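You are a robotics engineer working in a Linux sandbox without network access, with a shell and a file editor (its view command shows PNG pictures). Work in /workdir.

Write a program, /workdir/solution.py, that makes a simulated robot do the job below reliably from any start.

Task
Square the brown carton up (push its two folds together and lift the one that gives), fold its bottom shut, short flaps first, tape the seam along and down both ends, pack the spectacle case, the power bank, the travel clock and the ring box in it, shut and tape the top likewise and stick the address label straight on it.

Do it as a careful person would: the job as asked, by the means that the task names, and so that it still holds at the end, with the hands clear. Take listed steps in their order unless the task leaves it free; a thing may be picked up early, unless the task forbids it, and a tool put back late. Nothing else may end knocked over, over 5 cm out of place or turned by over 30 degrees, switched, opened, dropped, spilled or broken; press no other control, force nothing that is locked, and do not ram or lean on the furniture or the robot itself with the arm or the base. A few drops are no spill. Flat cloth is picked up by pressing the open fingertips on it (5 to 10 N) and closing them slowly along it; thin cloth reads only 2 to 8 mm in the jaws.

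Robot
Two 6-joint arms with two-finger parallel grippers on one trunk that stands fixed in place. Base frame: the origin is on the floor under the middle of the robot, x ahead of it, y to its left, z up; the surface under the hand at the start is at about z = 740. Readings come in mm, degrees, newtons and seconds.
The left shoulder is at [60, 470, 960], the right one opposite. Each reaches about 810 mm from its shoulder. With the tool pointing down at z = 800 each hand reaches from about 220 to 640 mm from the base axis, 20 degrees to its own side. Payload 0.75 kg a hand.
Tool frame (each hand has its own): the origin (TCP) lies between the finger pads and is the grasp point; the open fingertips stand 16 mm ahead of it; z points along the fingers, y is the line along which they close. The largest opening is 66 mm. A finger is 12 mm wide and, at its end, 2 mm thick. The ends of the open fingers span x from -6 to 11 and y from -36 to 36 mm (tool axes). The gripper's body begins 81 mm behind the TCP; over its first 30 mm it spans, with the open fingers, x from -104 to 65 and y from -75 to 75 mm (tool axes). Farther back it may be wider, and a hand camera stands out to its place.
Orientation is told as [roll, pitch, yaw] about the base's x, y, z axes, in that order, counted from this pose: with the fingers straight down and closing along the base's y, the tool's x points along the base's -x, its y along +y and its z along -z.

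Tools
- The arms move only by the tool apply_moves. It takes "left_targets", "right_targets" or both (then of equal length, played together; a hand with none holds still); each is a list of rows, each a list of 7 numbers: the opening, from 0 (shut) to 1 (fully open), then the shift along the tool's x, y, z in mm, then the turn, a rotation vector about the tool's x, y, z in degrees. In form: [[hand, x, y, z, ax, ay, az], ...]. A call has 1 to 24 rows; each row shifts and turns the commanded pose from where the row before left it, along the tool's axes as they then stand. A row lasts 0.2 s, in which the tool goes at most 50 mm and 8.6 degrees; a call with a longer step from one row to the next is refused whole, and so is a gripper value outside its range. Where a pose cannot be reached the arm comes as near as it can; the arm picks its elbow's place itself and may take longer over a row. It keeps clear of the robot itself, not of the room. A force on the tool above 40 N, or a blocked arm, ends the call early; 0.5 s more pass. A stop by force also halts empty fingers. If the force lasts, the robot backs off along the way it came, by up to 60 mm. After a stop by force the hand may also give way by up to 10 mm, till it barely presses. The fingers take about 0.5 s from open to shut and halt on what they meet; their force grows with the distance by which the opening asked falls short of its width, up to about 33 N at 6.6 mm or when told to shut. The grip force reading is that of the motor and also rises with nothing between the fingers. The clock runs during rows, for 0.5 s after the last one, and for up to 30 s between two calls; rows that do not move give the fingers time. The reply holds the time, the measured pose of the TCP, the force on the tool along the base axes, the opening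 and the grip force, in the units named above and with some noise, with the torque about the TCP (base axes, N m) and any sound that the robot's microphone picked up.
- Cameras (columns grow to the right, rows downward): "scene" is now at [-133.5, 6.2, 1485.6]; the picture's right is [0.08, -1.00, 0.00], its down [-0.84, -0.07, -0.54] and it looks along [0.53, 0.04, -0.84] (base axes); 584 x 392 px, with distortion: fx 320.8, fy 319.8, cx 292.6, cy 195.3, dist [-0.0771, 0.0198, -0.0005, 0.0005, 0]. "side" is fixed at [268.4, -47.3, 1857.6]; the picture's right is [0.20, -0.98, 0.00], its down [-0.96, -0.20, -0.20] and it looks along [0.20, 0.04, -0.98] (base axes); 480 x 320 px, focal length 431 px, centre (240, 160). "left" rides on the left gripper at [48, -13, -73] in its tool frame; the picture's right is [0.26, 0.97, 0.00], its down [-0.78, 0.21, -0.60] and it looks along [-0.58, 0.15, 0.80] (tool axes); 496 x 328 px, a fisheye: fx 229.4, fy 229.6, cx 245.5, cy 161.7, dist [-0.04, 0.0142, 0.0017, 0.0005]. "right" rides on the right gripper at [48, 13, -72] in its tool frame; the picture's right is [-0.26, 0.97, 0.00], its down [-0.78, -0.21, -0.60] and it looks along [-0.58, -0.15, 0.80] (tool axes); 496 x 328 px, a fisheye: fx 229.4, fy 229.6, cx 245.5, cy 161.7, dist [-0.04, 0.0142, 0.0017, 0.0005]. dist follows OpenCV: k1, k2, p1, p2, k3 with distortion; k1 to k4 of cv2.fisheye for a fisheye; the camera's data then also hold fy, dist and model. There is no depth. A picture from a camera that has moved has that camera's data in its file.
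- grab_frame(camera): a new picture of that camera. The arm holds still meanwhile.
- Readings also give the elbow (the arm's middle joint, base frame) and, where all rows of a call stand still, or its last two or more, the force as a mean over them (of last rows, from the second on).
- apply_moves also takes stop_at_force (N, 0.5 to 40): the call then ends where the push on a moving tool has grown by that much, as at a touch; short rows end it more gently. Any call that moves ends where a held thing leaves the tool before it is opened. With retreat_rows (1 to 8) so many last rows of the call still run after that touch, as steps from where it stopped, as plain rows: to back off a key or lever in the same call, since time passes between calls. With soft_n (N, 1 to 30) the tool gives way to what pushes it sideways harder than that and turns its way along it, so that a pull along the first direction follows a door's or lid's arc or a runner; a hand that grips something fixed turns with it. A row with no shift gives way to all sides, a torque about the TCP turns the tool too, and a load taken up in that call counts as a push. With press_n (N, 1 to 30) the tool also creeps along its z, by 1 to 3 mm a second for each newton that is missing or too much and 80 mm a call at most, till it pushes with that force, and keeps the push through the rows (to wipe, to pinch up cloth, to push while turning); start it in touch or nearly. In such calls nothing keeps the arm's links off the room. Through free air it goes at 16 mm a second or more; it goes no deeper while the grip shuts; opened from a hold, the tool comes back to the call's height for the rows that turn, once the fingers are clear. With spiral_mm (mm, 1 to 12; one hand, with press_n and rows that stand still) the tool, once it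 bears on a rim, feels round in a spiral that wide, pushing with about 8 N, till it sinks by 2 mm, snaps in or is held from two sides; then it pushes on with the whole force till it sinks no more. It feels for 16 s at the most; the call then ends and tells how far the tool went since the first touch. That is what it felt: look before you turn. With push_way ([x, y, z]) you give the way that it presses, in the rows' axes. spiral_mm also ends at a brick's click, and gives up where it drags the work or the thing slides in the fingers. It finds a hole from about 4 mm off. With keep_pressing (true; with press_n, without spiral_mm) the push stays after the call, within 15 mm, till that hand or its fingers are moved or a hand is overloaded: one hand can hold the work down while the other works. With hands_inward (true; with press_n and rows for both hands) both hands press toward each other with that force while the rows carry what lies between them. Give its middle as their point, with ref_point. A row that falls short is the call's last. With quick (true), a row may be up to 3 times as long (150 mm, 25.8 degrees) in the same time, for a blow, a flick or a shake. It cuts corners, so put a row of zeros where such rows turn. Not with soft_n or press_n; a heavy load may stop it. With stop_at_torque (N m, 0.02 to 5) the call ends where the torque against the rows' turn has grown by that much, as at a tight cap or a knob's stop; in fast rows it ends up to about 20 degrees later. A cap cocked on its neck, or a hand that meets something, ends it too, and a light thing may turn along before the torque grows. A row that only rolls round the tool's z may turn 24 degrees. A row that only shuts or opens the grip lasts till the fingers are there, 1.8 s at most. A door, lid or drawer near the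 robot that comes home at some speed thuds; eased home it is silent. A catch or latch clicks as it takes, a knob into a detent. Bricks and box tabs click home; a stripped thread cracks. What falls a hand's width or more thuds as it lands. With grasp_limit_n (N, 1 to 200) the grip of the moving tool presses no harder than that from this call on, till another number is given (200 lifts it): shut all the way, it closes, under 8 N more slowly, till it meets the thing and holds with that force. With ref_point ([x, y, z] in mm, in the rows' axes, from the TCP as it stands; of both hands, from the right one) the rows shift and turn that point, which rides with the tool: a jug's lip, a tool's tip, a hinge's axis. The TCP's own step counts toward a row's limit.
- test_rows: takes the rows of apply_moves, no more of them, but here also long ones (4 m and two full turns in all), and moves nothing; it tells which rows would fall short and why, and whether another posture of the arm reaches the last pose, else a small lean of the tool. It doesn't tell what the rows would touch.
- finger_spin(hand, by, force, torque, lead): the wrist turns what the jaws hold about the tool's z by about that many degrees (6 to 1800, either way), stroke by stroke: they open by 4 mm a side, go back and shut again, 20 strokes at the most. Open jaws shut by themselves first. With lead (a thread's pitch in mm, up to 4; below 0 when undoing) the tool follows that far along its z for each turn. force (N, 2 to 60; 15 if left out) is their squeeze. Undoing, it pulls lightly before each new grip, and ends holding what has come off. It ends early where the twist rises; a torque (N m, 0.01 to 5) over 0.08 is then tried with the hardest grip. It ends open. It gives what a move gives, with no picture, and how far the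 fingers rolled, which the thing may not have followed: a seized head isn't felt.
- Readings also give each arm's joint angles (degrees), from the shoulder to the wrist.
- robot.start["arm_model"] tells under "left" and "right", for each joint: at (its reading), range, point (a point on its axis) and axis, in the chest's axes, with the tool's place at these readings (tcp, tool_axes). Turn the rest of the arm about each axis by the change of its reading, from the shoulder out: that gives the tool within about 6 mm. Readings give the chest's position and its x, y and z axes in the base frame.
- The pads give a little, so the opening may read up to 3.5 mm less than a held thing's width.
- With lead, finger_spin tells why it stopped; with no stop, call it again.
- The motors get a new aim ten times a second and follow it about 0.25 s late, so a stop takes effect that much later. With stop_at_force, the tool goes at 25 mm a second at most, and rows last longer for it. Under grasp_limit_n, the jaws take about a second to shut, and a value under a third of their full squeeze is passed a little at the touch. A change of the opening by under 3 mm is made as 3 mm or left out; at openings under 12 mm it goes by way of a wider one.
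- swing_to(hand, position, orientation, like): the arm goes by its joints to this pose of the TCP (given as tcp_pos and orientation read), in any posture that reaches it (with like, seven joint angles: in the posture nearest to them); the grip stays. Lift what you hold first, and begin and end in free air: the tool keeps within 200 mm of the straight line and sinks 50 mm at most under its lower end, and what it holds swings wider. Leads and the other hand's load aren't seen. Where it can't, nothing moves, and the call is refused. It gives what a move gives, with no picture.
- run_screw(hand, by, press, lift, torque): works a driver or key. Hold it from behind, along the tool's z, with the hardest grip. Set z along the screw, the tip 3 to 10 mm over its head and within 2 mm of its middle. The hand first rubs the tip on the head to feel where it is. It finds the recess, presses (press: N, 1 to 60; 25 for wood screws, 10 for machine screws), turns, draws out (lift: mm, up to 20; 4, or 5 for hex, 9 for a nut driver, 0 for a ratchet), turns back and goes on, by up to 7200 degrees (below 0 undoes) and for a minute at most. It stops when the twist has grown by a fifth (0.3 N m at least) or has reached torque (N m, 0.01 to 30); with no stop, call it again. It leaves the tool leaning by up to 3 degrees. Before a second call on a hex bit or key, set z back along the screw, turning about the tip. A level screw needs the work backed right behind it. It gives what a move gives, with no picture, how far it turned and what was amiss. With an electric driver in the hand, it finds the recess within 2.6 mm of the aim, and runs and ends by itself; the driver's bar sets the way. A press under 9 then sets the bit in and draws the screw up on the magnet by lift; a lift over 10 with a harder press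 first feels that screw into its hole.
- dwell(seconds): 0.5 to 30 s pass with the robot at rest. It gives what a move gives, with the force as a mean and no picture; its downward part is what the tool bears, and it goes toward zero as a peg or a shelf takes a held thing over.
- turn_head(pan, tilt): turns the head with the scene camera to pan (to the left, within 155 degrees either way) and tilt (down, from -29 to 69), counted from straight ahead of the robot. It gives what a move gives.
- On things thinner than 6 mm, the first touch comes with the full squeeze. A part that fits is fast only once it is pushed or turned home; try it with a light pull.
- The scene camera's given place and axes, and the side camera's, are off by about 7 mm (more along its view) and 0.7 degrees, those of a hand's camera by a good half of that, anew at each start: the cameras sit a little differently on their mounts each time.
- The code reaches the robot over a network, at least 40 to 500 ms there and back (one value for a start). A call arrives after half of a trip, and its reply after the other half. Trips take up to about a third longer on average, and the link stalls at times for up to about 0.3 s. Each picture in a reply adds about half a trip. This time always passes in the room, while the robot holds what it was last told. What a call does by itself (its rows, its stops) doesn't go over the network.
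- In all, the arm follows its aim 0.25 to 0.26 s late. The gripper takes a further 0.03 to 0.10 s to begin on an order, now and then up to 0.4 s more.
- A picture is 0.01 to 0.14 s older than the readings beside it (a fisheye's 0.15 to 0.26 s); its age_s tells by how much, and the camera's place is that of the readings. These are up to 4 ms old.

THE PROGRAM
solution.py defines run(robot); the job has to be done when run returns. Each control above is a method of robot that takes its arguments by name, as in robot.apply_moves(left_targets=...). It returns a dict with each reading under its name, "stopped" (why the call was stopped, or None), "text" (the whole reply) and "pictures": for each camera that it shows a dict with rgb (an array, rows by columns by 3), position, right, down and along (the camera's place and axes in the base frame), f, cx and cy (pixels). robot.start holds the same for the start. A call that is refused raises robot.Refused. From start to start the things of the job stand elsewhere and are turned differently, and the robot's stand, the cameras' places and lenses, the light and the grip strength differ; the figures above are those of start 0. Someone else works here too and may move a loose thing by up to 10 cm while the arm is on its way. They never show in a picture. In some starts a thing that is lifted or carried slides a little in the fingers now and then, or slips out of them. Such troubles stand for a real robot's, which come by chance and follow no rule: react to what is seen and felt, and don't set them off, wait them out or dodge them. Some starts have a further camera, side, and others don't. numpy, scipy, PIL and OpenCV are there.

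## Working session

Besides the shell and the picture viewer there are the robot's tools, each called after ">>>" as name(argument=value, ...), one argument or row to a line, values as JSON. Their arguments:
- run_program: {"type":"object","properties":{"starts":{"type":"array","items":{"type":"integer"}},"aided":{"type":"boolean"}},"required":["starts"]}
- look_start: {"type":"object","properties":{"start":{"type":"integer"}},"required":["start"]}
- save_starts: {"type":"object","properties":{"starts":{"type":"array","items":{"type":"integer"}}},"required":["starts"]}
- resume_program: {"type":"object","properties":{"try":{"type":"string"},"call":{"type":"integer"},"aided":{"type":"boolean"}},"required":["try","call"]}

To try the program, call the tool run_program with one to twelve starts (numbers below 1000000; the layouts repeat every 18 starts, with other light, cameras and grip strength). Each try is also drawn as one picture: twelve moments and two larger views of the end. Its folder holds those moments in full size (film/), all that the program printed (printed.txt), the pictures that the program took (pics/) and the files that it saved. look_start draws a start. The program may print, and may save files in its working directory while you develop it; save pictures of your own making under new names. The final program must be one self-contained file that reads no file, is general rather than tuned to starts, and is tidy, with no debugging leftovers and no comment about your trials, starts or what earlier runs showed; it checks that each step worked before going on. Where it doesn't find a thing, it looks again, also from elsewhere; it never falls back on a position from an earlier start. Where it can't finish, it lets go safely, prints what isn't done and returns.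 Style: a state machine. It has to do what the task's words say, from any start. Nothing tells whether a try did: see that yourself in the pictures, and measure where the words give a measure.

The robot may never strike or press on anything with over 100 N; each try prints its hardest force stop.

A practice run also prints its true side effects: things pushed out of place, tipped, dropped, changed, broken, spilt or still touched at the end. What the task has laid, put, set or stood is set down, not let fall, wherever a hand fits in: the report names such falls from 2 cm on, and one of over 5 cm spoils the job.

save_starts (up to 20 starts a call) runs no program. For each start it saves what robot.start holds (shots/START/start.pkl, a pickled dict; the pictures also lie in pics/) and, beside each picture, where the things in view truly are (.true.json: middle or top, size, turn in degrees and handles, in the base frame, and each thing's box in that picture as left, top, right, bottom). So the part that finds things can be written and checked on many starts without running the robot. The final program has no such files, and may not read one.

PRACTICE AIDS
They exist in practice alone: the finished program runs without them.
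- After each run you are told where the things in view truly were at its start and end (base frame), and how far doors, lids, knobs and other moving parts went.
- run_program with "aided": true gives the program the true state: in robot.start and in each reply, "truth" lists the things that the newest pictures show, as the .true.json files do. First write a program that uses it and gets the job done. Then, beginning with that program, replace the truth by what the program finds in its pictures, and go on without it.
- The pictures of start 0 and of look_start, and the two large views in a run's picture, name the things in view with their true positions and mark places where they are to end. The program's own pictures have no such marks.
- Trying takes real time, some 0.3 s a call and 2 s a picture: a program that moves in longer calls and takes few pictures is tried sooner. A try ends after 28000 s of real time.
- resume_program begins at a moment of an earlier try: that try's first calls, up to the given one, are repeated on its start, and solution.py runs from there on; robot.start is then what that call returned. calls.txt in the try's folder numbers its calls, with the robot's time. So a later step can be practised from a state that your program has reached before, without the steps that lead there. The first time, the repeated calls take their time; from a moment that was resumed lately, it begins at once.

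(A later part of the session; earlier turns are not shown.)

```bash
cd /workdir && cat src/arm.py
```

```text
# ---- The arms ----

# For each joint: its sag for a N m, and its dead band without load and for a N m more.
GIVE = vec(0.38, 0.187, 0.105, 0.6, 0.55, 2.0)
PLAY = vec(0.15, 0.55, 0.24, 0.09, 0.16, 0.17)
RUB = vec(0.08, 0.068, 0.037, 0.1, 0.1, 0.2)
OPENING = 66.0
TICK = 0.2
PARK = vec(17, -8, 92)
REST = vec(-10, -20, 80, 0, 90, 0)
HAND_POINTS = np.array([(x, y * side, z) for side in (-1, 1) for x, y, z in (
    (0, 35, 16), (-28, 55, -50), (26, 55, -50), (-25, 75, -81), (25, 75, -81), (-25, 75, -105), (25, 75, -105),
    (65, 25, -73), (65, 25, -95), (-104, 25, -95), (-104, 25, -145), (-28, 28, -200), (28, 28, -200))], float)


def gap(points, frame, half):
    """How far points lie outside a box; negative inside it."""
    beyond = np.abs((points - frame[:3, 3]) @ frame[:3, :3]) - half
    return np.linalg.norm(np.maximum(beyond, 0), axis=1) + np.minimum(beyond.max(1), 0)


class Failed(Exception):
    """A step did not work out."""


class Arm:
    """One arm in true coordinates: its commands allow for the joints' offsets, sag and friction."""

    def __init__(self, name, reply):
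        self.name = name
        self.kin = self.nominal = Kinematics(name)
        self.offset, self.mount = np.zeros(6), np.eye(4)
        self.read(reply)
        self.grip = round(self.width / OPENING, 2)
        self.push = np.zeros(3)
        self.carry()
        self.anchor()

    def read(self, reply):
        n = self.name
        self.sensed = pose(reply[n + "_tcp_pos"], from_rpy(reply[n + "_orientation"]))
        self.angles = np.delete(reply[n + "_joint angles"], 2)
        self.q = self.angles + self.offset
        self.T = self.kin.fk(self.q) @ inv(self.nominal.fk(self.angles)) @ self.sensed
        self.width = reply[n + "_width"]

    def carry(self, weight=0.0, middle=(0, 0, 0), held=(), contact=(0, 0, 16)):
        """Notes what the hand holds: its weight and middle, its parts' corners and where it touches the work."""
        self.weight, self.middle, self.held, self.contact = weight, vec(*middle), list(held), vec(*contact)

    def anchor(self, command=None):
        """Starts anew from a known command, or from the likely one where a stop has changed it."""
        self.sure = command is not None
        sag = GIVE * self.kin.effort(self.q, [(self.middle, self.weight * Z)])
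        self.command = command.copy() if self.sure else self.nominal.fk(self.angles + sag)
        self.goal, self.q_goal, self.still = self.T.copy(), self.q.copy(), 0
        self.load, self.trim, self.lead = np.zeros(3), np.zeros(6), np.zeros(6)
        self.bent = self.nominal.ik(self.command, self.angles)[0] + self.offset

    def adjust(self, errors):
        """Takes over the errors of the six joints, of the camera's mount and of the arm's base."""
        change = errors[:6] - self.offset
        self.offset, self.mount, self.kin = errors[:6], nudge(errors[6:12]), Kinematics(self.name, errors[12:17])
        self.q, self.q_goal, self.bent = self.q + change, self.q_goal + change, self.bent + change
        self.T, self.goal = self.kin.fk(self.q), self.kin.fk(self.q_goal)

    def lag(self):
        return self.goal[:3, 3] - self.T[:3, 3]

    def row(self, goal, grip):
        """The row that takes the arm to a pose, or to six joint angles, and makes it exert its push there."""
        q, goal = (goal, self.kin.fk(goal)) if goal.ndim == 1 else (self.kin.ik(goal, self.q_goal)[0], goal)
        change = self.push - self.load
        self.load = self.load + change * min(1.0, 5.0 / max(np.linalg.norm(change), 1e-9))
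        torque = self.kin.effort(q, [(self.middle, self.weight * Z), (self.contact, self.load)])
        bent, band = q + GIVE * torque + self.trim, PLAY + RUB * np.abs(torque)
        self.still = self.still + 1 if np.abs(bent - self.bent).max() < 1e-3 else 0
        self.lead = np.clip(self.lead + 6 * (bent - self.bent) / band, -1, 1) * (self.still < 2)
        self.goal, self.q_goal, self.bent, self.grip = goal, q, bent, grip
        step = inv(self.command) @ self.nominal.fk(bent + self.lead * band - self.offset)
        shift, turn = step[:3, 3], rotvec(step[:3, :3])
        scale = min(1.0, 49.5 / max(np.linalg.norm(shift), 1e-9), 8.5 / max(np.linalg.norm(turn), 1e-9))
        self.command = self.command @ pose(shift * scale, from_rotvec(turn * scale))
        return [float(v) for v in (grip, *(shift * scale), *(turn * scale))]

    def correct(self):
        self.trim += np.clip(0.7 * (self.q_goal - self.kin.ik(self.T, self.q)[0]), -1, 1)


class Body:
    """Both arms and the cameras."""

    def __init__(self, robot):
        self.robot = robot
        self.arms = {name: Arm(name, robot.start) for name in SIDE}
        self.left, self.right = self.arms["left"], self.arms["right"]
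        self.head, self.card, self.heard = np.eye(4), {}, []
        self.obstacles = {"deck": (pose((0, 0, 733)), vec(180, 700, 100)),
                          "wall": (pose((0, -840, 1000)), vec(1000, 200, 600)),
                          "leaflet": (pose((815, 0, 840)), vec(100, 200, 200)),
                          "goods": (pose((500, 420, 675)), vec(250, 250, 100)),
                          "tools": (pose((550, -500, 715)), vec(250, 230, 100))}

    def update(self, reply):
        for arm in self.arms.values():
            arm.read(reply)
        self.heard += re.findall(r"\w+", " ".join(re.findall("^heard:(.*)", reply["text"], re.M)))
        return reply

    def wait(self, seconds):
        self.update(self.robot.dwell(seconds=seconds))

    def look(self, camera):
        """A new picture, with the camera's corrected place and the arms blanked out."""
        if camera in self.arms:
            self.wait(0.5)
        picture = Picture(self.robot.grab_frame(camera=camera)["pictures"][camera])
        picture.camera, picture.given = camera, picture.T
        if camera in self.arms:
            arm = self.arms[camera]
            picture.angles = arm.angles
            picture.given = inv(arm.nominal.fk(arm.angles)) @ picture.T
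            picture.T = arm.kin.fk(arm.q) @ picture.given @ arm.mount
        else:
            picture.T = picture.T @ self.head
        for arm in self.arms.values():
            T, joints, _ = arm.kin.chain(arm.q)
            for side in (-1, 1):
                hide(picture, apply(T, finger_points(arm.width, side)), 7 if arm.name == camera else 3)
            for part in arm.held:
                hide(picture, apply(T, part))
            if arm.name != camera:
                hide(picture, apply(T, HAND_POINTS[HAND_POINTS[:, 2] < -60]))
                for a, b in (joints[1:3], joints[2:4]):
                    for p in np.linspace(a, b, 5):
                        hide(picture, p + 42 * CORNERS)
        return picture

    def peer(self, name, eye, target):
        """A picture of a target that a hand's camera takes from eye."""
        way, lens = unit(np.subtract(target, eye)), aim((-0.45, 0.13 * SIDE[name], 0.88), Y)
        turns = [rot(way, roll) @ aim(way, X) @ lens.T for roll in range(0, 360, 20)]
        poses = [pose(eye - R @ (48, -13 * SIDE[name], -72.5), R) for R in turns]
        best = max(poses, key=lambda T: min(self.rate(name, [T], ()), 20) - T[2, 2])
        self.travel(grip=None if self.arms[name].held else 1, **{name: best})
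        return self.look(name)

    def seek(self, what, see, name, lookouts=None):
        """What see finds in the head's picture or else in a hand's, taken from lookouts or over its own side."""
        found = see(self.look("scene"))
        own_side = [(vec(x, y * SIDE[name], 1180), vec(x + 120, y * SIDE[name], TABLE))
                    for x, y in ((300, 380), (420, 250), (420, 480))]
        for eye, target in lookouts or own_side:
            if found is None:
                found = see(self.peer(name, eye, target))
                self.withdraw(name)
        if found is None:
            raise Failed("the %s is not in sight" % what)
        return found

    def play(self, steps, knocks=1, **options):
        """Runs lists of (pose, grip) for one arm or both; False where a stop that was asked for ended them."""
        count = max(len(s) for s in steps.values())
        steps = {name: s + s[-1:] * (count - len(s)) for name, s in steps.items()}
        for first in range(0, count, 24):
            rows = {name + "_targets": [self.arms[name].row(*step) for step in s[first:first + 24]]
                    for name, s in steps.items()}
            reply = self.update(self.robot.apply_moves(**rows, **options))
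            why = reply["stopped"] or ""
            if not why and "out of reach" not in reply["text"]:
                continue
            row = re.search(r"row (\d+)", why)
            done = min(first + (int(row.group(1)) if row else 24), count) - 1
            rest = {name: steps[name][done:] if name in steps else [(arm.goal, arm.grip)]
                    for name, arm in self.arms.items()}
            for arm in self.arms.values():
                arm.anchor()
            if "stop_at_force" in options:
                return False
            return self.resume(rest, knocks if re.search("force|blocked", why or "blocked") else 0)
        return True

    def resume(self, steps, knocks):
        """Goes on gently after a knock that has left the hands close to their way."""
        for name, rest in steps.items():
            arm, (goal, grip) = self.arms[name], rest[0]
            goal = arm.kin.fk(goal) if goal.ndim == 1 else goal
            if not knocks or distance(arm.T, goal) > 30:
                self.left.push = self.right.push = np.zeros(3)
                raise Failed("an arm was stopped")
            steps[name] = [(blend(arm.T, goal, s), grip) for s in np.linspace(0, 1, 12)] + rest + rest[-1:] * 2
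        return self.play(steps, knocks - 1)

    def opening(self, name, grip):
        grip = grip.get(name) if isinstance(grip, dict) else grip
        return self.arms[name].grip if grip is None else grip

    def move(self, speed=120.0, turn=30.0, rest=2, grip=None, settle=0, **paths):
        """Moves the named arms together through their poses."""
        options = {k: paths.pop(k) for k in list(paths) if k not in SIDE}
        paths = {n: [self.arms[n].goal] + (list(p) if isinstance(p, list) else [p]) for n, p in paths.items()}
        legs = max(len(p) for p in paths.values())
        paths = {n: p + p[-1:] * (legs - len(p)) for n, p in paths.items()}
        times = [0.0]
        for i in range(1, legs):
            times.append(times[-1] + max(1e-3, *(max(
                np.linalg.norm(p[i][:3, 3] - p[i - 1][:3, 3]) / speed,
                np.linalg.norm(rotvec(p[i - 1][:3, :3].T @ p[i][:3, :3])) / turn) for p in paths.values())))
        count = int(math.ceil(times[-1] / TICK))
        where = np.interp(np.arange(1, count + 1) / count * times[-1], times, np.arange(legs))
        steps = {}
        for n, p in paths.items():
            g = self.opening(n, grip)
            poses = [blend(p[min(int(w), legs - 2)], p[min(int(w), legs - 2) + 1], w - min(int(w), legs - 2))
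                     for w in where]
            steps[n] = [(T, g) for T in poses + poses[-1:] * rest]
        done = self.play(steps, **options)
        if done and settle:
            self.settle(*paths, within=settle)
        return done

    def travel(self, rate=50.0, grip=None, settle=0, **paths):
        """Takes the named arms to where their paths begin, in postures that suit the whole paths."""
        ends = {}
        for n, path in paths.items():
            arm, path = self.arms[n], path if isinstance(path, list) else [path]
            ends[n] = path[0] if path[0].ndim == 1 else arm.kin.plan(path, arm.q_goal)[0]
            arm.trim[:] = 0
        flips = [n for n, q in ends.items() if q[4] * self.arms[n].q_goal[4] < 0]
        self.steer({n: np.r_[PARK, self.arms[n].q_goal[3:]] for n in flips}, rate, grip)
        for n in flips:
            self.swing(n, np.r_[PARK, ends[n][3:]])
        self.steer(ends, rate, grip)
        if settle:
            self.settle(*paths, within=settle)

    def steer(self, ends, rate, grip):
        """Takes arms to these joints round the obstacles."""
        routes = [self.route(self.arms[n], q) for n, q in ends.items()]
        for leg in zip(*routes):
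            self.joints(dict(zip(ends, leg)), rate, grip)

    def route(self, arm, end):
        """The shortest of some joint paths by two waypoints that keeps off the obstacles."""
        start, checked = arm.q_goal, {}
        tips = [(arm.kin.fk(q), self.clearance(arm, q)) for q in (start, end)]

        def waypoints(q):
            lifted = [arm.kin.lifted(q, up, back) for up in (50, 110, 200) for back in (0, 90)]
            return [q] + lifted + [np.r_[PARK, q[3:]]]

        def spare(a, b):
            key = a.tobytes() + b.tobytes()
            if key not in checked:
                stages = np.linspace(a, b, 2 + int(np.abs((a - b) * vec(3, 3, 2, 1, 1, 1)).max() / 8))
                checked[key] = min(self.clearance(arm, q) + 6 - min(
                    38, *(free + 0.25 * distance(T, arm.kin.fk(q)) for T, free in tips)) for q in stages)
            return checked[key]

        ways = [(a, b, end) for a in waypoints(start) for b in waypoints(end)]
        ways.sort(key=lambda w: sum(np.abs((a - b) * vec(2, 2, 1.6, 1, 1, 1)).max() + 10 * (a != b).any()
                                    for a, b in zip((start,) + w, w)))
        for way in ways:
            if all(spare(a, b) >= 0 for a, b in ((start, way[0]), way[1:], way[:2])):
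                return way
        return max(ways, key=lambda w: min(spare(a, b) for a, b in zip((start,) + w, w)))

    def rate(self, name, path, ignore=("carton",)):
        """The least room that an arm has on a path, from its joints' limits and from obstacles."""
        arm = self.arms[name]
        q, room = arm.kin.plan(path)
        for T in path if room > 0 else ():
            q = arm.kin.ik(T, q)[0]
            room = min(room, self.clearance(arm, q, ignore) + 5)
        return room

    def clearance(self, arm, q, ignore=(), floor=TABLE):
        """The least distance from an arm with these joints to the things it has to keep off."""
        T, joints, axes = arm.kin.chain(q)
        forearm = np.vstack([np.linspace(joints[3], joints[2], 6) - 30 * Z, joints[3] + 38 * SIDE[arm.name] * Y])
        behind_elbow = joints[2] + 100 * np.cross(unit(joints[2] - joints[1]), axes[1])
        points = np.vstack([apply(T, np.vstack([HAND_POINTS, *arm.held])), forearm, behind_elbow])
        gaps = [gap(points, *box).min() for key, box in self.obstacles.items() if key not in ignore]
        return min(gaps + [points[:, 2].min() - floor])

    def joints(self, ends, rate=50.0, grip=None):
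        """Turns all joints evenly to these angles."""
        sweep = max(np.abs((q - self.arms[n].q_goal) * vec(2, 2, 1.6, 1, 1, 1)).max() for n, q in ends.items())
        turn = max(np.abs(q - self.arms[n].q_goal).sum() for n, q in ends.items())
        if sweep < 1:
            return
        shares = np.linspace(0, 1, int(math.ceil(max(sweep * 1.3, turn * 0.9) / rate / TICK)) + 2)[1:]
        steps = {}
        for n, q in ends.items():
            arm = self.arms[n]
            stages = [arm.q_goal + s * (q - arm.q_goal) for s in shares]
            steps[n] = [(s, self.opening(n, grip)) for s in stages + stages[-1:] * 2]
        self.play(steps)
        for n, q in ends.items():
            if np.abs(self.arms[n].q - q).max() > 6:
                self.swing(n, q)

    def swing(self, name, q):
        """Swings an arm to these joints, which also makes its command known again."""
        arm = self.arms[name]
        aimed = q + GIVE * arm.kin.effort(q, [(arm.middle, arm.weight * Z)]) - arm.offset
        T = arm.nominal.fk(aimed)
        reply = self.update(self.robot.swing_to(hand=name, position=T[:3, 3].tolist(),
                                                orientation=to_rpy(T[:3, :3]).tolist(),
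                                                like=np.insert(aimed, 2, 0).tolist()))
        if reply["stopped"] or np.abs(arm.q - q).max() > 6:
            for each in self.arms.values():
                each.anchor()
            raise Failed("the %s arm did not reach its posture" % name)
        arm.anchor(T)
        arm.goal, arm.q_goal = arm.kin.fk(q), q.copy()

    def back_off(self):
        """Stops pushing and lifts the hands until they are clear of things."""
        for arm in self.arms.values():
            arm.push = np.zeros(3)
        for _ in range(3):
            near = [arm for arm in self.arms.values() if self.clearance(arm, arm.q, ("wall",)) < 15]
            if near:
                self.joints({arm.name: arm.kin.lifted(arm.q_goal, 40, 0) for arm in near}, rate=15)

    def withdraw(self, *names):
        """Takes arms out of the way and out of the scene camera's view."""
        names = names or SIDE
        self.travel(**{name: REST for name in names})
        for name in names:
            if not self.arms[name].sure:
                self.swing(name, REST)

    def settle(self, *names, within=1.5):
        """Trims the commands until the hands are at their poses."""
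        for _ in range(4):
            off = [self.arms[n] for n in names if np.linalg.norm(self.arms[n].lag()) > within]
            if not off:
                return
            for arm in off:
                arm.correct()
            self.play({arm.name: [(arm.goal, arm.grip)] * 3 for arm in off})

    def bear(self, most, **ways):
        """Pushes the harder along these ways, up to a force, the more the hands fall short of their poses."""
        for _ in range(4):
            short = {n: self.arms[n].lag() @ way for n, way in ways.items()}
            if max(short.values()) < 2:
                return
            for n, way in ways.items():
                self.arms[n].push = self.arms[n].push + way * np.clip(0.7 * short[n], 0, most - self.arms[n].push @ way)
            self.move(rest=3, **{n: self.arms[n].goal for n in ways})

    def jaws(self, name, grip, rows=3, **options):
        self.play({name: [(self.arms[name].goal, grip)] * rows}, **options)
        return self.arms[name].width
```

View /workdir/runs/114_start135/film.png

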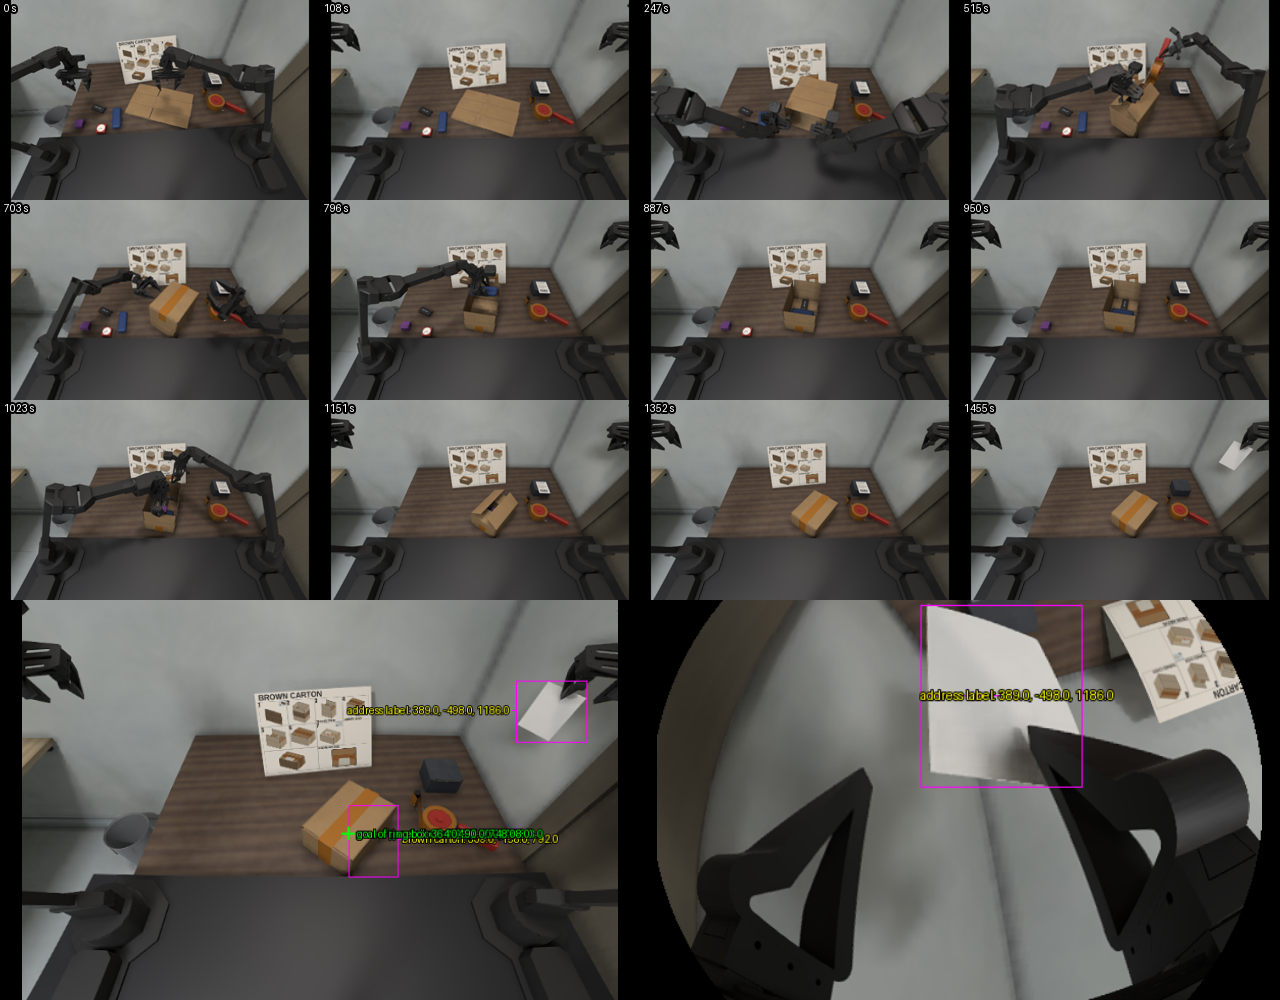

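```bash
cd /workdir && cat seq.py; cat probe.py; python seq.py runs/114_start135 598 640 p; ls runs/114_start135/ ; cat runs/114_start135/printed.txt; cat src/kin.py
```

```text
import glob,os,sys
d='runs/'+sys.argv[1];a,b=int(sys.argv[2]),int(sys.argv[3])
pics=sorted(os.path.basename(f)[:-4] for f in glob.glob(d+'/pics/*.png') if not os.path.basename(f).startswith('000'))
calls=[l.split() for l in open(d+'/calls.txt')]
g=[c for c in calls if c[3]=='grab_frame']
name={c[0]:p for c,p in zip(g,pics)}
print(' '.join(f"{c[0]}:{float(c[1]):.0f}:{name.get(c[0]) or c[3][:2]}" for c in calls if a<=int(c[0])<=b and (len(sys.argv)<5 or c[0] in name)))
def run(robot):
    s = robot.start
    print(s["stopped"], *[(k, s[k]) for k in s if k.split("_", 1)[-1] in ("tcp_pos", "contact_force", "width", "joint angles")])
calls.txt
film
film.png
pics
printed.txt
solution.py
lay_label: the carton seems to have been moved
lay_label: it found no way there; nothing moved
lay_label: it found no way there; nothing moved
lay_label: it found no way there; nothing moved
not done: stick the label on straight
"""Squares a flat carton up, shuts and tapes its bottom, packs it, shuts and tapes its top and labels it.

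Lengths are in mm, angles in degrees and forces in N; a pose is a 4 x 4 matrix in the base frame.
The state machine is the class Job at the end of the file.
"""
import collections
import math
import re

import cv2
import numpy as np
from scipy.spatial.transform import Rotation

# ---- Geometry and kinematics ----

X, Y, Z = np.eye(3)
TABLE = 740.0
DOWN = np.diag([-1.0, 1.0, -1.0])
SIDE = {"left": 1.0, "right": -1.0}


def vec(*v):
    return np.array(v, float)


def unit(v):
    return np.asarray(v, float) / max(np.linalg.norm(v), 1e-12)


def rot(axis, degrees):
    return cv2.Rodrigues(unit(axis) * math.radians(degrees))[0]


def rotvec(R):
    return np.degrees(Rotation.from_matrix(R).as_rotvec())


def from_rotvec(v):
    return cv2.Rodrigues(np.radians(np.asarray(v, float)))[0]


def pose(p, R=None):
    T = np.eye(4)
    T[:3, 3] = p
    if R is not None:
        T[:3, :3] = R
    return T


def inv(T):
    return pose(-T[:3, :3].T @ T[:3, 3], T[:3, :3].T)


def apply(T, p):
    return np.asarray(p, float) @ T[:3, :3].T + T[:3, 3]


def from_rpy(rpy):
    return rot(Z, rpy[2]) @ rot(Y, rpy[1]) @ rot(X, rpy[0]) @ DOWN


def to_rpy(R):
    return Rotation.from_matrix(R @ DOWN.T).as_euler("xyz", degrees=True)


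def aim(z, y):
    """Tool axes with the fingers along z, closing as nearly along y as can be."""
    z = unit(z)
    y = unit(np.asarray(y, float) - z * np.dot(y, z))
    return np.column_stack([np.cross(y, z), y, z])


def blend(A, B, s):
    R = A[:3, :3] @ from_rotvec(s * rotvec(A[:3, :3].T @ B[:3, :3]))
    return pose(A[:3, 3] + s * (B[:3, 3] - A[:3, 3]), R)


def distance(A, B):
    """Millimetres between two poses, a degree counting as four."""
    return max(np.linalg.norm(A[:3, 3] - B[:3, 3]), 4 * np.linalg.norm(rotvec(A[:3, :3].T @ B[:3, :3])))


def sincos(degrees):
    return math.sin(math.radians(degrees)), math.cos(math.radians(degrees))


def shifted(T, by):
    return pose(T[:3, 3] + by, T[:3, :3])


def wrap(a, period=360.0):
    return (a + period / 2) % period - period / 2


UPPER, FORE, HAND = vec(59.55, 0, 300.0), 300.0, 199.8
LOW = vec(-175, -104, 2, -175, -105, -175)
HIGH = vec(175, 70, 170, 175, 126, 175)
FLANGE = np.column_stack([-Z, Y, X])


class Kinematics:
    """One arm; joints are waist, shoulder, elbow, forearm roll, wrist pitch, wrist roll."""

    def __init__(self, name, error=(0, 0, 0, 0, 0)):
        self.shoulder = vec(60, 470 * SIDE[name], 960) + error[:3]
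        self.tilt = from_rotvec((*error[3:], 0))
        s = -SIDE[name]
        self.sign = vec(s, 1, 1, s, 1, s)

    def chain(self, q):
        """The tool's pose, a point on each joint's axis, and these axes."""
        a = np.asarray(q) * self.sign
        R1 = self.tilt @ rot(Z, a[0])
        R2 = R1 @ rot(Y, a[1])
        R3 = R2 @ rot(Y, a[2] - 90)
        R4 = R3 @ rot(X, a[3])
        R5 = R4 @ rot(Y, a[4])
        R6 = R5 @ rot(X, a[5])
        elbow = self.shoulder + R2 @ UPPER
        wrist = elbow + FORE * R3[:, 0]
        points = [self.shoulder, self.shoulder, elbow, wrist, wrist, wrist]
        axes = np.array([R1[:, 2], R1[:, 1], R1[:, 1], R3[:, 0], R4[:, 1], R5[:, 0]]) * self.sign[:, None]
        return pose(wrist + HAND * R6[:, 0], R6 @ FLANGE), points, axes

    def fk(self, q):
        return self.chain(q)[0]

    def effort(self, q, loads):
        """The joint torques that bear the arm itself and these forces, given with their places on the tool."""
        T, points, axes = self.chain(q)
        acting = [(apply(T, (-5, 0, -110)), 8.3 * Z, 6), ((points[2] + points[3]) / 2, 8.8 * Z, 3),
                  ((points[1] + points[2]) / 2, 7.8 * Z, 2)] + [(apply(T, p), force, 6) for p, force in loads]
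        return sum((np.cross(p - np.array(points), force) * axes).sum(1) * (np.arange(6) < joints)
                   for p, force, joints in acting) / 1000

    def ik(self, T, near):
        """The elbow-up joints nearest to near, and by how many mm the wrist is out of reach."""
        w = (T[:3, 3] - HAND * T[:3, 2] - self.shoulder) @ self.tilt
        a0 = math.degrees(math.atan2(w[1], w[0]))
        r, L = math.hypot(w[0], w[1]), np.linalg.norm(UPPER)
        d = math.hypot(r, w[2])
        short = max(0.0, d - (L + FORE - 3))
        d -= short
        lift = math.atan2(w[2], r) + math.acos(np.clip((L * L + d * d - FORE ** 2) / (2 * L * d), -1, 1))
        inner = math.acos(np.clip((L * L + FORE ** 2 - d * d) / (2 * L * FORE), -1, 1))
        lean = math.degrees(math.atan2(UPPER[0], UPPER[2]))
        a1 = 90 - math.degrees(lift) - lean
        a2 = 180 - math.degrees(inner) + lean
        M = (self.tilt @ rot(Z, a0) @ rot(Y, a1 + a2 - 90)).T @ T[:3, :3] @ FLANGE.T
        a4 = math.degrees(math.acos(np.clip(M[0, 0], -1, 1)))
        a3 = math.degrees(math.atan2(M[1, 0], -M[2, 0]))
        a5 = math.degrees(math.atan2(M[0, 1], M[0, 2]))
        options = [vec(a0, a1, a2, a3, a4, a5), vec(a0, a1, a2, a3 + 180, -a4, a5 + 180)]
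        options = [near + wrap(o * self.sign - near) for o in options]
        return min(options, key=lambda o: np.abs(o - near).sum()), short

    def lifted(self, q, up, back):
        """These joints with the wrist raised and drawn toward the shoulder."""
        T, joints, _ = self.chain(q)
        out = unit((joints[3] - self.shoulder) * vec(1, 1, 0))
        raised = self.ik(shifted(T, up * Z - back * out), q)[0]
        return np.r_[raised[:2], np.clip(raised[2], 30, 162), q[3:]]

    def reach(self, T):
        """By how many mm the arm is short of full stretch at this pose."""
        return np.linalg.norm(UPPER) + FORE - np.linalg.norm(T[:3, 3] - HAND * T[:3, 2] - self.shoulder)

    def room(self, q, T):
        """How far, in degrees or mm, these joints are from a limit, full stretch or a straight wrist."""
        return min(self.reach(T), abs(q[4]), *(q - LOW), *(HIGH - q))

    def follow(self, q, path):
        """The least room on the way through these poses, starting from the joints q."""
        least = self.room(q, path[0])
        for A, B in zip(path, path[1:]):
            for T in (blend(A, B, s) for s in np.linspace(0, 1, 2 + int(distance(A, B) / 30))[1:]):
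                q = self.ik(T, q)[0]
                least = min(least, self.room(q, T))
        return least

    def plan(self, path, near=None):
        """The joints to begin a path with, the wrist bent whichever way suits it, and their least room."""
        q = wrap(self.ik(path[0], vec(0, 0, 90, 0, 90, 0))[0])
        options = [(o, self.follow(o, path)) for o in (q, wrap(vec(*q[:3], q[3] + 180, -q[4], q[5] + 180)))]
        near = q if near is None else near
        return max(options, key=lambda o: min(o[1], 12) + o[1] / 1000 - np.abs(o[0] - near).sum() / 100
                   - 3 * (o[0][4] * near[4] < 0))Traceback (most recent call last):
  File "/workdir/seq.py", line 4, in <module>
    calls=[l.split() for l in open(d+'/calls.txt')]
                              ~~~~^^^^^^^^^^^^^^^^
FileNotFoundError: [Errno 2] No such file or directory: 'runs/runs/114_start135/calls.txt'
```

```bash
cd /workdir && python seq.py 114_start135 598 640 ; tail -5 runs/114_start135/calls.txt; ls runs/114_start135/pics | tail -14; cp solution.py sol_114.py; mkdir -p src_bak6 && cp src/*.py src_bak6/
```

```text
598:1348:ap 599:1350:ap 600:1352:ap 601:1352:644_scene 602:1353:645_scene 603:1358:ap 604:1360:ap 605:1361:dw 606:1361:649_right 607:1367:ap 608:1368:ap 609:1368:652_scene 610:1374:ap 611:1375:ap 612:1376:dw 613:1376:656_right 614:1380:ap 615:1381:sw 616:1386:ap 617:1388:ap 618:1390:ap 619:1396:ap 620:1397:ap 621:1398:dw 622:1398:665_right 623:1404:ap 624:1409:ap 625:1411:ap 626:1411:669_scene 627:1416:ap 628:1417:ap 629:1423:ap 630:1428:ap 631:1434:ap 632:1439:ap 633:1440:ap 634:1442:ap 635:1445:ap 636:1448:ap 637:1451:sw 638:1454:ap 639:1455:sw
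635 1444.9 s apply_moves
636 1447.7 s apply_moves
637 1451.3 s swing_to
638 1454.2 s apply_moves
639 1455.0 s swing_to
644_scene.json
644_scene.png
645_scene.json
645_scene.png
649_right.json
649_right.png
652_scene.json
652_scene.png
656_right.json
656_right.png
665_right.json
665_right.png
669_scene.json
669_scene.png
```

```bash
cd /workdir && python -c "
import cv2,numpy as np
d='runs/114_start135/pics/'
a=[cv2.resize(cv2.imread(d+n+'.png'),(640,430)) for n in ('652_scene','669_scene','656_right','665_right')]
cv2.imwrite('v.png',np.vstack([np.hstack(a[:2]),np.hstack(a[2:])]))"; cat > solution.py <<'E'
def run(robot):
    s = robot.start
    print(s["stopped"], *[(k, s[k]) for k in s if k.split("_", 1)[-1] in ("tcp_pos", "orientation", "contact_force", "width", "joint angles")])
    print(s["text"])
E
```

```text
(no output)
```

View /workdir/v.png

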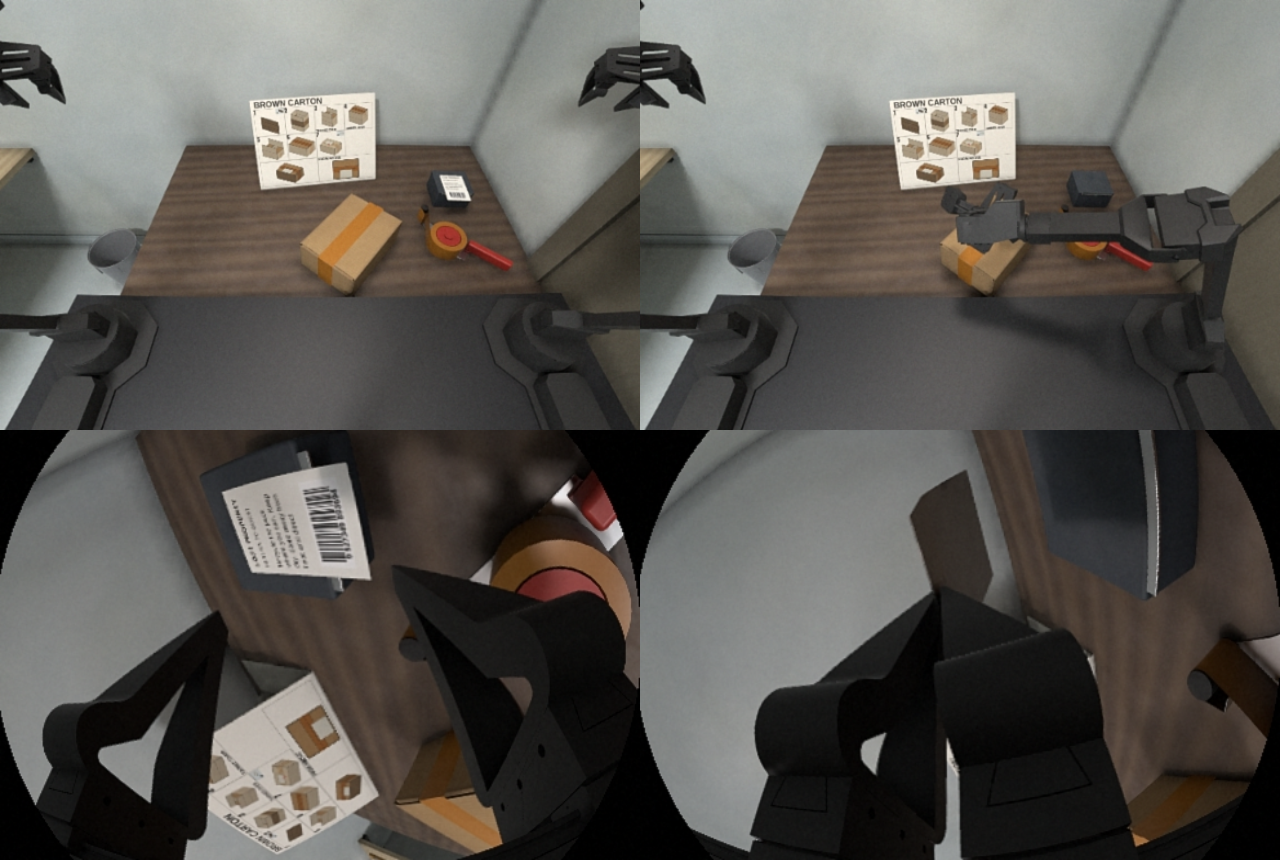

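>>> resume_program(
  try="114_start135",
  call=628,
)

```text
start 135: the program ran to its end; ended at 1417 s after 0 calls; force stops 0; side effects: parcel label is still touched; picture: runs/115_start135/film.png
truly, at the start (base frame, mm): spectacle case middle [321.0, 231.0, 757.0], turned 5.0 degrees; brown carton inside top [405.0, 49.0, 828.0], turned -111.0 degrees; power bank middle [402.0, 361.0, 751.0], turned -115.0 degrees; travel clock middle [252.0, 315.0, 753.0], turned 88.0 degrees; ring box middle [290.0, 455.0, 757.0], turned -1.0 degrees; address label middle [566.0, -449.0, 815.0], turned -92.0 degrees; brown carton back bottom flap middle [300.0, -93.0, 752.0], turned to 0.0 degrees (shut 90.0, open 0.0); brown carton back wall middle [387.0, -126.0, 752.0], turned to 178.0 degrees (shut 90.0, open 0.0); brown carton back top flap middle [475.0, -159.0, 752.0], turned to 0.0 degrees (shut 90.0, open 0.0); brown carton front bottom flap middle [359.0, 66.0, 742.0], turned to 0.0 degrees (shut 90.0, open 0.0); brown carton left bottom flap middle [375.0, 98.0, 749.0], turned to 0.0 degrees (shut 90.0, open 0.0); brown carton left wall middle [459.0, 66.0, 749.0], turned to 2.0 degrees (shut 90.0, open 0.0); brown carton front top flap middle [535.0, 0.0, 742.0], turned to 0.0 degrees (shut 90.0, open 0.0); brown carton left top flap middle [544.0, 34.0, 749.0], turned to 0.0 degrees (shut 90.0, open 0.0); red tape gun middle [370.0, -443.0, 769.0], turned 53.0 degrees; carton leaflet middle [742.0, 13.0, 873.0], turned -81.0 degrees
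truly, at the end (base frame, mm): brown carton middle [311.0, -159.0, 792.0], turned 141.0 degrees; spectacle case middle [361.0, -84.0, 762.0], turned -130.0 degrees; brown carton inside top [366.0, -91.0, 748.0], turned 141.0 degrees; power bank middle [418.0, -134.0, 758.0], turned 140.0 degrees; travel clock middle [311.0, -44.0, 760.0], turned 50.0 degrees; ring box middle [363.0, -88.0, 796.0], turned -129.0 degrees; address label middle [417.0, -563.0, 1124.0], turned 170.0 degrees; red tape gun middle [370.0, -417.0, 769.0], turned 53.0 degrees; label feeder middle [592.0, -450.0, 777.0], turned -92.0 degrees
truly, parts that move: brown carton back bottom flap turns from 90 (shut) to 0 (open) degrees: 0 at the start, 0 to 90.3 on the way, 90 at the end; brown carton back wall turns from 90 (shut) to 0 (open) degrees: 178 at the start, 45.4 to 178 on the way, 90.5 at the end; brown carton back top flap turns from 90 (shut) to 0 (open) degrees: 0 at the start, -0.2 to 90.3 on the way, 90.2 at the end; brown carton front bottom flap turns from 90 (shut) to 0 (open) degrees: 0 at the start, 0 to 90.3 on the way, 90 at the end; brown carton left bottom flap turns from 90 (shut) to 0 (open) degrees: 0 at the start, -1.8 to 147.4 on the way, 89.7 at the end; brown carton left wall turns from 90 (shut) to 0 (open) degrees: 2 at the start, 2 to 134.6 on the way, 89.5 at the end; brown carton front top flap turns from 90 (shut) to 0 (open) degrees: 0 at the start, 0 to 90.3 on the way, 90.2 at the end; brown carton left top flap turns from 90 (shut) to 0 (open) degrees: 0 at the start, -1.4 to 143.7 on the way, 89.9 at the end
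None ('left_tcp_pos', [374.9, 519.1, 1247.4]) ('left_orientation', [-2.8, -33.0, 13.9]) ('left_contact_force', [-0.8, -0.7, 0.1]) ('left_width', 65.8) ('left_joint angles', [-8.9, -20.3, 0.0, 79.7, 0.1, 87.6, 4.2]) ('right_tcp_pos', [397.6, -525.1, 1169.5]) ('right_orientation', [-44.4, -24.8, -9.6]) ('right_contact_force', [-2.0, -0.8, -2.6]) ('right_width', 0.0) ('right_joint angles', [17.1, -7.9, 0.0, 91.4, 130.1, -96.9, -149.3])
t: 1417.2
left_tcp_pos: [374.9, 519.1, 1247.4]
left_orientation: [-2.8, -33.0, 13.9]
left_contact_force: [-0.8, -0.7, 0.1]
left_mean force: [-0.19, 0.1, -0.03]
left_ft_torque: [-0.02, -0.01, 0.01]
left_width: 65.8
left_grip_force: 0.0
left_joint angles: [-8.9, -20.3, 0.0, 79.7, 0.1, 87.6, 4.2]
left_elbow: [12.0, 461.9, 1261.9]
right_tcp_pos: [397.6, -525.1, 1169.5]
right_orientation: [-44.4, -24.8, -9.6]
right_contact_force: [-2.0, -0.8, -2.6]
right_mean force: [-1.65, -0.83, -2.76]
right_ft_torque: [0.07, -0.18, 0.17]
right_width: 0.0
right_grip_force: 26.8
right_joint angles: [17.1, -7.9, 0.0, 91.4, 130.1, -96.9, -149.3]
right_elbow: [76.8, -464.9, 1265.1]
left joints allow a turn about the tool's z of: [180.0, -170.0]
chest position: [0.2, -0.0, 960.0]
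chest axes: [[1.0, 0.0, 0.0], [0.0, 1.0, 0.0], [0.0, 0.0, 1.0]]
head pan, tilt: [0.0, 49.9]
```

```bash
cd /workdir; grep -l "found no way" runs/*/printed.txt; cat src/carton.py; cat b.sh mk.sh; cat src/e50.py; sed -n 1,85p src/dbg.py
```

```text
runs/057_start16/printed.txt
runs/114_start135/printed.txt
# ---- The carton and what the hands hold ----

LYING, INVERTED, UPRIGHT = "lying", "inverted", "upright"


class Carton:
    """The carton as last seen: place, yaw, the angle of its folds and those of the four upper flaps."""

    def __init__(self, stance, x, y, yaw, shear=90.0, *flaps):
        self.stance, self.x = stance, vec(x, y, yaw, shear, *(flaps or (0, 0, 0, 0)))
        self.yaw, self.shear, self.flaps = yaw, shear, self.x[4:]
        if stance == LYING:
            self.frame = lying(x, y, yaw, shear)
        else:
            self.frame = pose((x, y, TABLE + (136.0 if stance == INVERTED else 52.5)), rot(Z, yaw))
        self.middle = self.frame[:3, 3]
        self.rim = self.frame @ pose(50.5 * Z)

    def boxes(self):
        return placed(self.frame, carton_plates(self.shear, [90 * (self.stance == UPRIGHT)] * 4, self.flaps))

    def with_flaps(self, long, short):
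        return Carton(self.stance, *self.x[:4], long, short, long, short)

    def sheared(self, by):
        return Carton(self.stance, *self.x[:3], max(2.0, self.shear + by), *self.flaps)

    def off(self, place):
        """How far it is from a place, in steps of 11 mm or 3 degrees."""
        return np.abs((self.x[:3] - place) / (11, 11, 3)).max()

    def footprint(self):
        """The part of the grid PLAN that it stands on."""
        return (np.abs((PLAN - self.middle[:2]) @ self.frame[:2, :2]) < (120, 85)).all(2)

    def bounds(self):
        """One box round all of it."""
        points = apply(inv(self.frame), np.vstack([apply(F, half * CORNERS) for F, half in self.boxes()]))
        low, high = points.min(0), points.max(0)
        return self.frame @ pose((low + high) / 2), (high - low) / 2


def see_carton(body, picture, guesses, shear=3.0, flaps=1.0, least=0.45):
    """The carton as a picture shows it near one of the guesses, whose angles are unsure by so much, or None."""
    view, fits = card_view(body, picture), []
    for guess in guesses:
        start = guess.x + np.r_[search(view, guess.boxes(), guess.middle, 110, 27), np.zeros(5)]
        fits.append((Fit(lambda x: (Carton(guess.stance, *x).boxes(), None), [view], start,
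                         [15, 15, 5, shear] + [flaps] * 4, (8, 5, 3, 3)), guess.stance))
    fit, stance = max(fits, key=lambda found: found[0].share)
    return Carton(stance, *fit.x) if fit.share > least else None


def see_held(body, arm, views_of, boxes, *others):
    """How a thing sits in the jaws, in which it may have slid or turned; others are further likely seats."""
    held, arm.held = arm.held, []
    views = views_of(body, body.look(arm.name))
    arm.held = held

    def seat(x, guess):
        return pose((x[0], 0, x[1]), rot(Y, x[2])) @ guess

    fits = [(Fit(lambda x: (placed(arm.T @ seat(x, guess), boxes), None), views, (0, 0, 0), (4, 4, 4), (24, 12, 6, 3)),
             guess) for guess in (arm.grasp, *others)]
    fit, guess = max(fits, key=lambda found: found[0].share)
    return seat(fit.x, guess) if fit.share > 0.28 else arm.grasp


def hand(place, z, y, point=(0, 0, 16)):
    """The tool pose that has this point of the hand at a place."""
    R = aim(z, y)
    return pose(np.asarray(place, float) - R @ vec(*point), R)


def slope(azimuth, dip):
    return rot(Z, azimuth) @ rot(Y, dip) @ X
#!/bin/bash
cd /workdir; ./mk.sh kin cam $(cat parts.txt) dbg $1
#!/bin/bash
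cd /workdir; out=""; for f in "$@"; do out="$out src/$f.py"; done
python3 - $out <<'P'
import sys
open('solution.py','w').write('\n\n'.join(open(f).read().strip('\n')+'\n' for f in sys.argv[1:]))
P
python3 -m py_compile solution.py
def run(robot):
    j,state=begin(robot);b=j.body;j.mishaps.clear()
    if state=='tape':
        real=Taping.descend
        def descend(s):
            s.rim=s.rim@pose((-16,0,0));real(s)
        Taping.descend=descend
        print(loop(j,state,'flip' if j.carton.stance==INVERTED else 'peel_label'),j.undone)
        return
    real=Packing.best_room;forced=set()
    def best(s,place):
        r=real(s,place)
        if s.good.name not in forced: forced.add(s.good.name);print(s.good.name,'room',round(r));return -5
        return r
    Packing.best_room=best
    def hook(s):
        if s in('rearrange','stow'): print(s,j.packing.place.round(),b.robot.n)
    print(loop(j,state,'fold_short',hook),j.undone)
import pickle, glob, os, json
np.set_printoptions(precision=1, suppress=True, linewidth=200)
class Spy:
    def __init__(s, robot):
        s.r = robot; s.start = robot.start; s.Refused = robot.Refused; s.n = 0; s.t = robot.start['t']
        s.truth = robot.start.get('truth'); s.log = []; s.pics = []; s.moved = robot.start; s.at = 0
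    def __getattr__(s, k):
        f = getattr(s.r, k)
        def g(**a):
            r = f(**a); s.n += 1; s.t = r.get('t', s.t); s.truth = r.get('truth', s.truth); s.last = r
            if 'left_tcp_pos' in r: s.moved = r; s.at = s.n
            for line in r['text'].split('\n'):
                if any(w in line.split(':')[0] for w in ('sound', 'hear', 'micro', 'note')) and 'rip' not in line and 'snap' not in line: print('   !!', s.n, line[:70])
            s.log.append((s.n, k, a, {x: v for x, v in r.items() if x not in ('pictures', 'truth')} | {n: dict(command=m.command, goal=m.q_goal - m.offset, lead=m.lead, load=m.load, trim=m.trim.copy()) for n, m in s.b.arms.items()})); pickle.dump(s.log[-1], open('log.pkl', 'ab'))
            s.log.clear()
            return r
        return g
def T_(spy, name):
    for t in spy.truth or []:
        if t['name'] == name or t['name'] == 'brown carton ' + name: return t
def freeze(o):
    if isinstance(o,dict): return {k:freeze(v) for k,v in o.items()}
    if isinstance(o,(list,tuple)): return type(o)(freeze(v) for v in o)
    if type(o).__name__=='Good': return {'__g':o.name}
    if type(o).__name__ in globals() and hasattr(o,'__dict__') and not isinstance(o,np.ndarray): return {'__c':type(o).__name__,**{k:freeze(v) for k,v in o.__dict__.items() if k not in('robot','body','left','right','arm')}}
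    return o
def thaw(o,into=None):
    if isinstance(o,dict):
        if '__g' in o: return [g for g in GOODS if g.name==o['__g']][0]
        d={k:thaw(v) for k,v in o.items() if k!='__c'}
        if '__c' not in o: return d
        x=into or object.__new__(globals()[o['__c']]);x.__dict__.update(d);return x
    return type(o)(thaw(v) for v in o) if isinstance(o,(list,tuple)) else o
def restore(j,c):
    b=j.body;fresh=dict(b.obstacles);thaw(c['job'],j);thaw(c['body'],b);b.left,b.right=b.arms['left'],b.arms['right'];b.obstacles.update(fresh);j.packing and j.packing.__dict__.update(body=b,arm=b.left);j.visits=collections.Counter(j.visits);j.mishaps=collections.Counter(j.mishaps);j.labelling and j.labelling.__dict__.update(body=b,arm=b.right);j.gun=j.gun if type(j.gun) is Gun and hasattr(j.gun,'home') else Gun(b);j.gun.__dict__.update(body=b,arm=b.right);j.gun.__dict__.setdefault('away',j.gun.taken);b.card={k:v if np.ndim(v) else vec(.21,v,4.86) for k,v in b.card.items()}
def note(*a): print(*a,file=open('notes.txt','a'))
def save(j,name):
    b=j.body;spy=b.robot
    pickle.dump(dict(t=spy.moved['t'],n=spy.at,job=freeze(j),body=freeze(b),name=name,tcp=spy.moved['right_tcp_pos']+spy.moved['left_tcp_pos']),open('k_%s_%d.pkl'%(name,spy.at),'wb'))
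    note('==',name,spy.at)
def begin(robot):
    spy=Spy(robot);j=Job(spy);spy.b=j.body
    if type(robot).__name__=='Mock': robot.body=j.body;robot.job=j;globals()['is_taped']=lambda *a:True;Taping.roller=lambda s,side=0:((inv(s.rim)@s.body.right.goal@s.body.right.grasp@np.r_[ROLLER,1])[:3:2],vec(0,0))
    if spy.t==0: return j,'start'
    best=None
    for f in [robot.file] if type(robot).__name__=='Mock' else sorted(glob.glob('/workdir/runs/*/k_*.pkl'),reverse=True):
        try: c=pickle.load(open(f,'rb'))
        except Exception: continue
        d=abs(c['t']-spy.t)+np.linalg.norm(np.subtract(c['tcp'],list(robot.start['right_tcp_pos'])+list(robot.start['left_tcp_pos'])))
        if best is None or d<best[0]-.05: best=(d,f,c)
    d,f,c=best;assert d<14,'NO CHECKPOINT';restore(j,c);spy.n=spy.at=c['n'];j.body.update(robot.start);world(j.body,j.carton)
    print('resumed',f[14:],round(d,1));return j,c['name']
def wrap_method(cls,name,before=None,after=None):
    f=getattr(cls,name)
    def g(s,*a,**k):
        before and before(s,*a,**k);r=f(s,*a,**k);after and after(s,r,*a,**k);return r
    setattr(cls,name,g)
wrap_method(Job,'find',lambda j,*g,**k:world(j.body,(g or [j.carton])[0]),lambda j,r,*a,**k:note('  see',r.stance,*r.x.round().astype(int)))
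wrap_method(Fit,'__init__',None,lambda f,r,*a,**k:note('    fit',f.views[0][0].camera,f.x[:4].round(1),'%.2f/%d'%(f.share,f.agreed)))
def roll_note(s,r,*places,**k):
    b=s.body;note('#%d'%b.robot.n,np.round(places[-1]).astype(int),np.round(s.roller()[0]).astype(int),'%.1f'%s.pried(),*b.heard[s.__dict__.get('n',0):]);s.n=len(b.heard)
wrap_method(Taping,'roll',None,roll_note)
def loop(job,state,until='',hook=None):
    troubled=False
    while job.may_try(state) and state not in until.split():
        try:
            if troubled: state,troubled=job.recover(state),False
            state=job.enter(state);hook and hook(state)
            state=getattr(job,state)();save(job,state)
        except (Failed,job.body.robot.Refused) as e:
            print('FAILED %s: %s'%(state,e),job.body.robot.n);job.mishaps[state]+=1;troubled=True
    return state
def true_flat(truth):
    t={t['name'][13:]:t for t in truth if t['name'].startswith('brown')}
    yaw=t['inside']['yaw'];return np.r_[vec(*t['inside']['top'][:2])+rot(Z,yaw+90)[:2,:2]@vec(45,-85),yaw+90]
def tr(b):
    d={t['name'][13:]:t for t in b.robot.truth or [] if t['name'].startswith('brown')};c=T_(b.robot,'brown carton')
    return ' '.join('%g'%d[k]['now'] for k in ('left wall','right wall') if k in d)[:5],c and (np.round(c['centre']).astype(int).tolist(),round(c['yaw']),round(c['tilt']))
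def reporter(b,look=(),show=True):
    def rep(s):
        if s in look: b.look('scene')
        if show or s in look: print('#%d'%b.robot.n,s if isinstance(s,str) else round(s),*['%s F%s'%(a.lag().round().astype(int),a.force.round().astype(int)) for a in b.arms.values()],*(tr(b) if s in look else()))
    return rep
def world(b,c):
    if type(b.robot.r).__name__=='Mock': b.robot.r.world=c.boxes()
```

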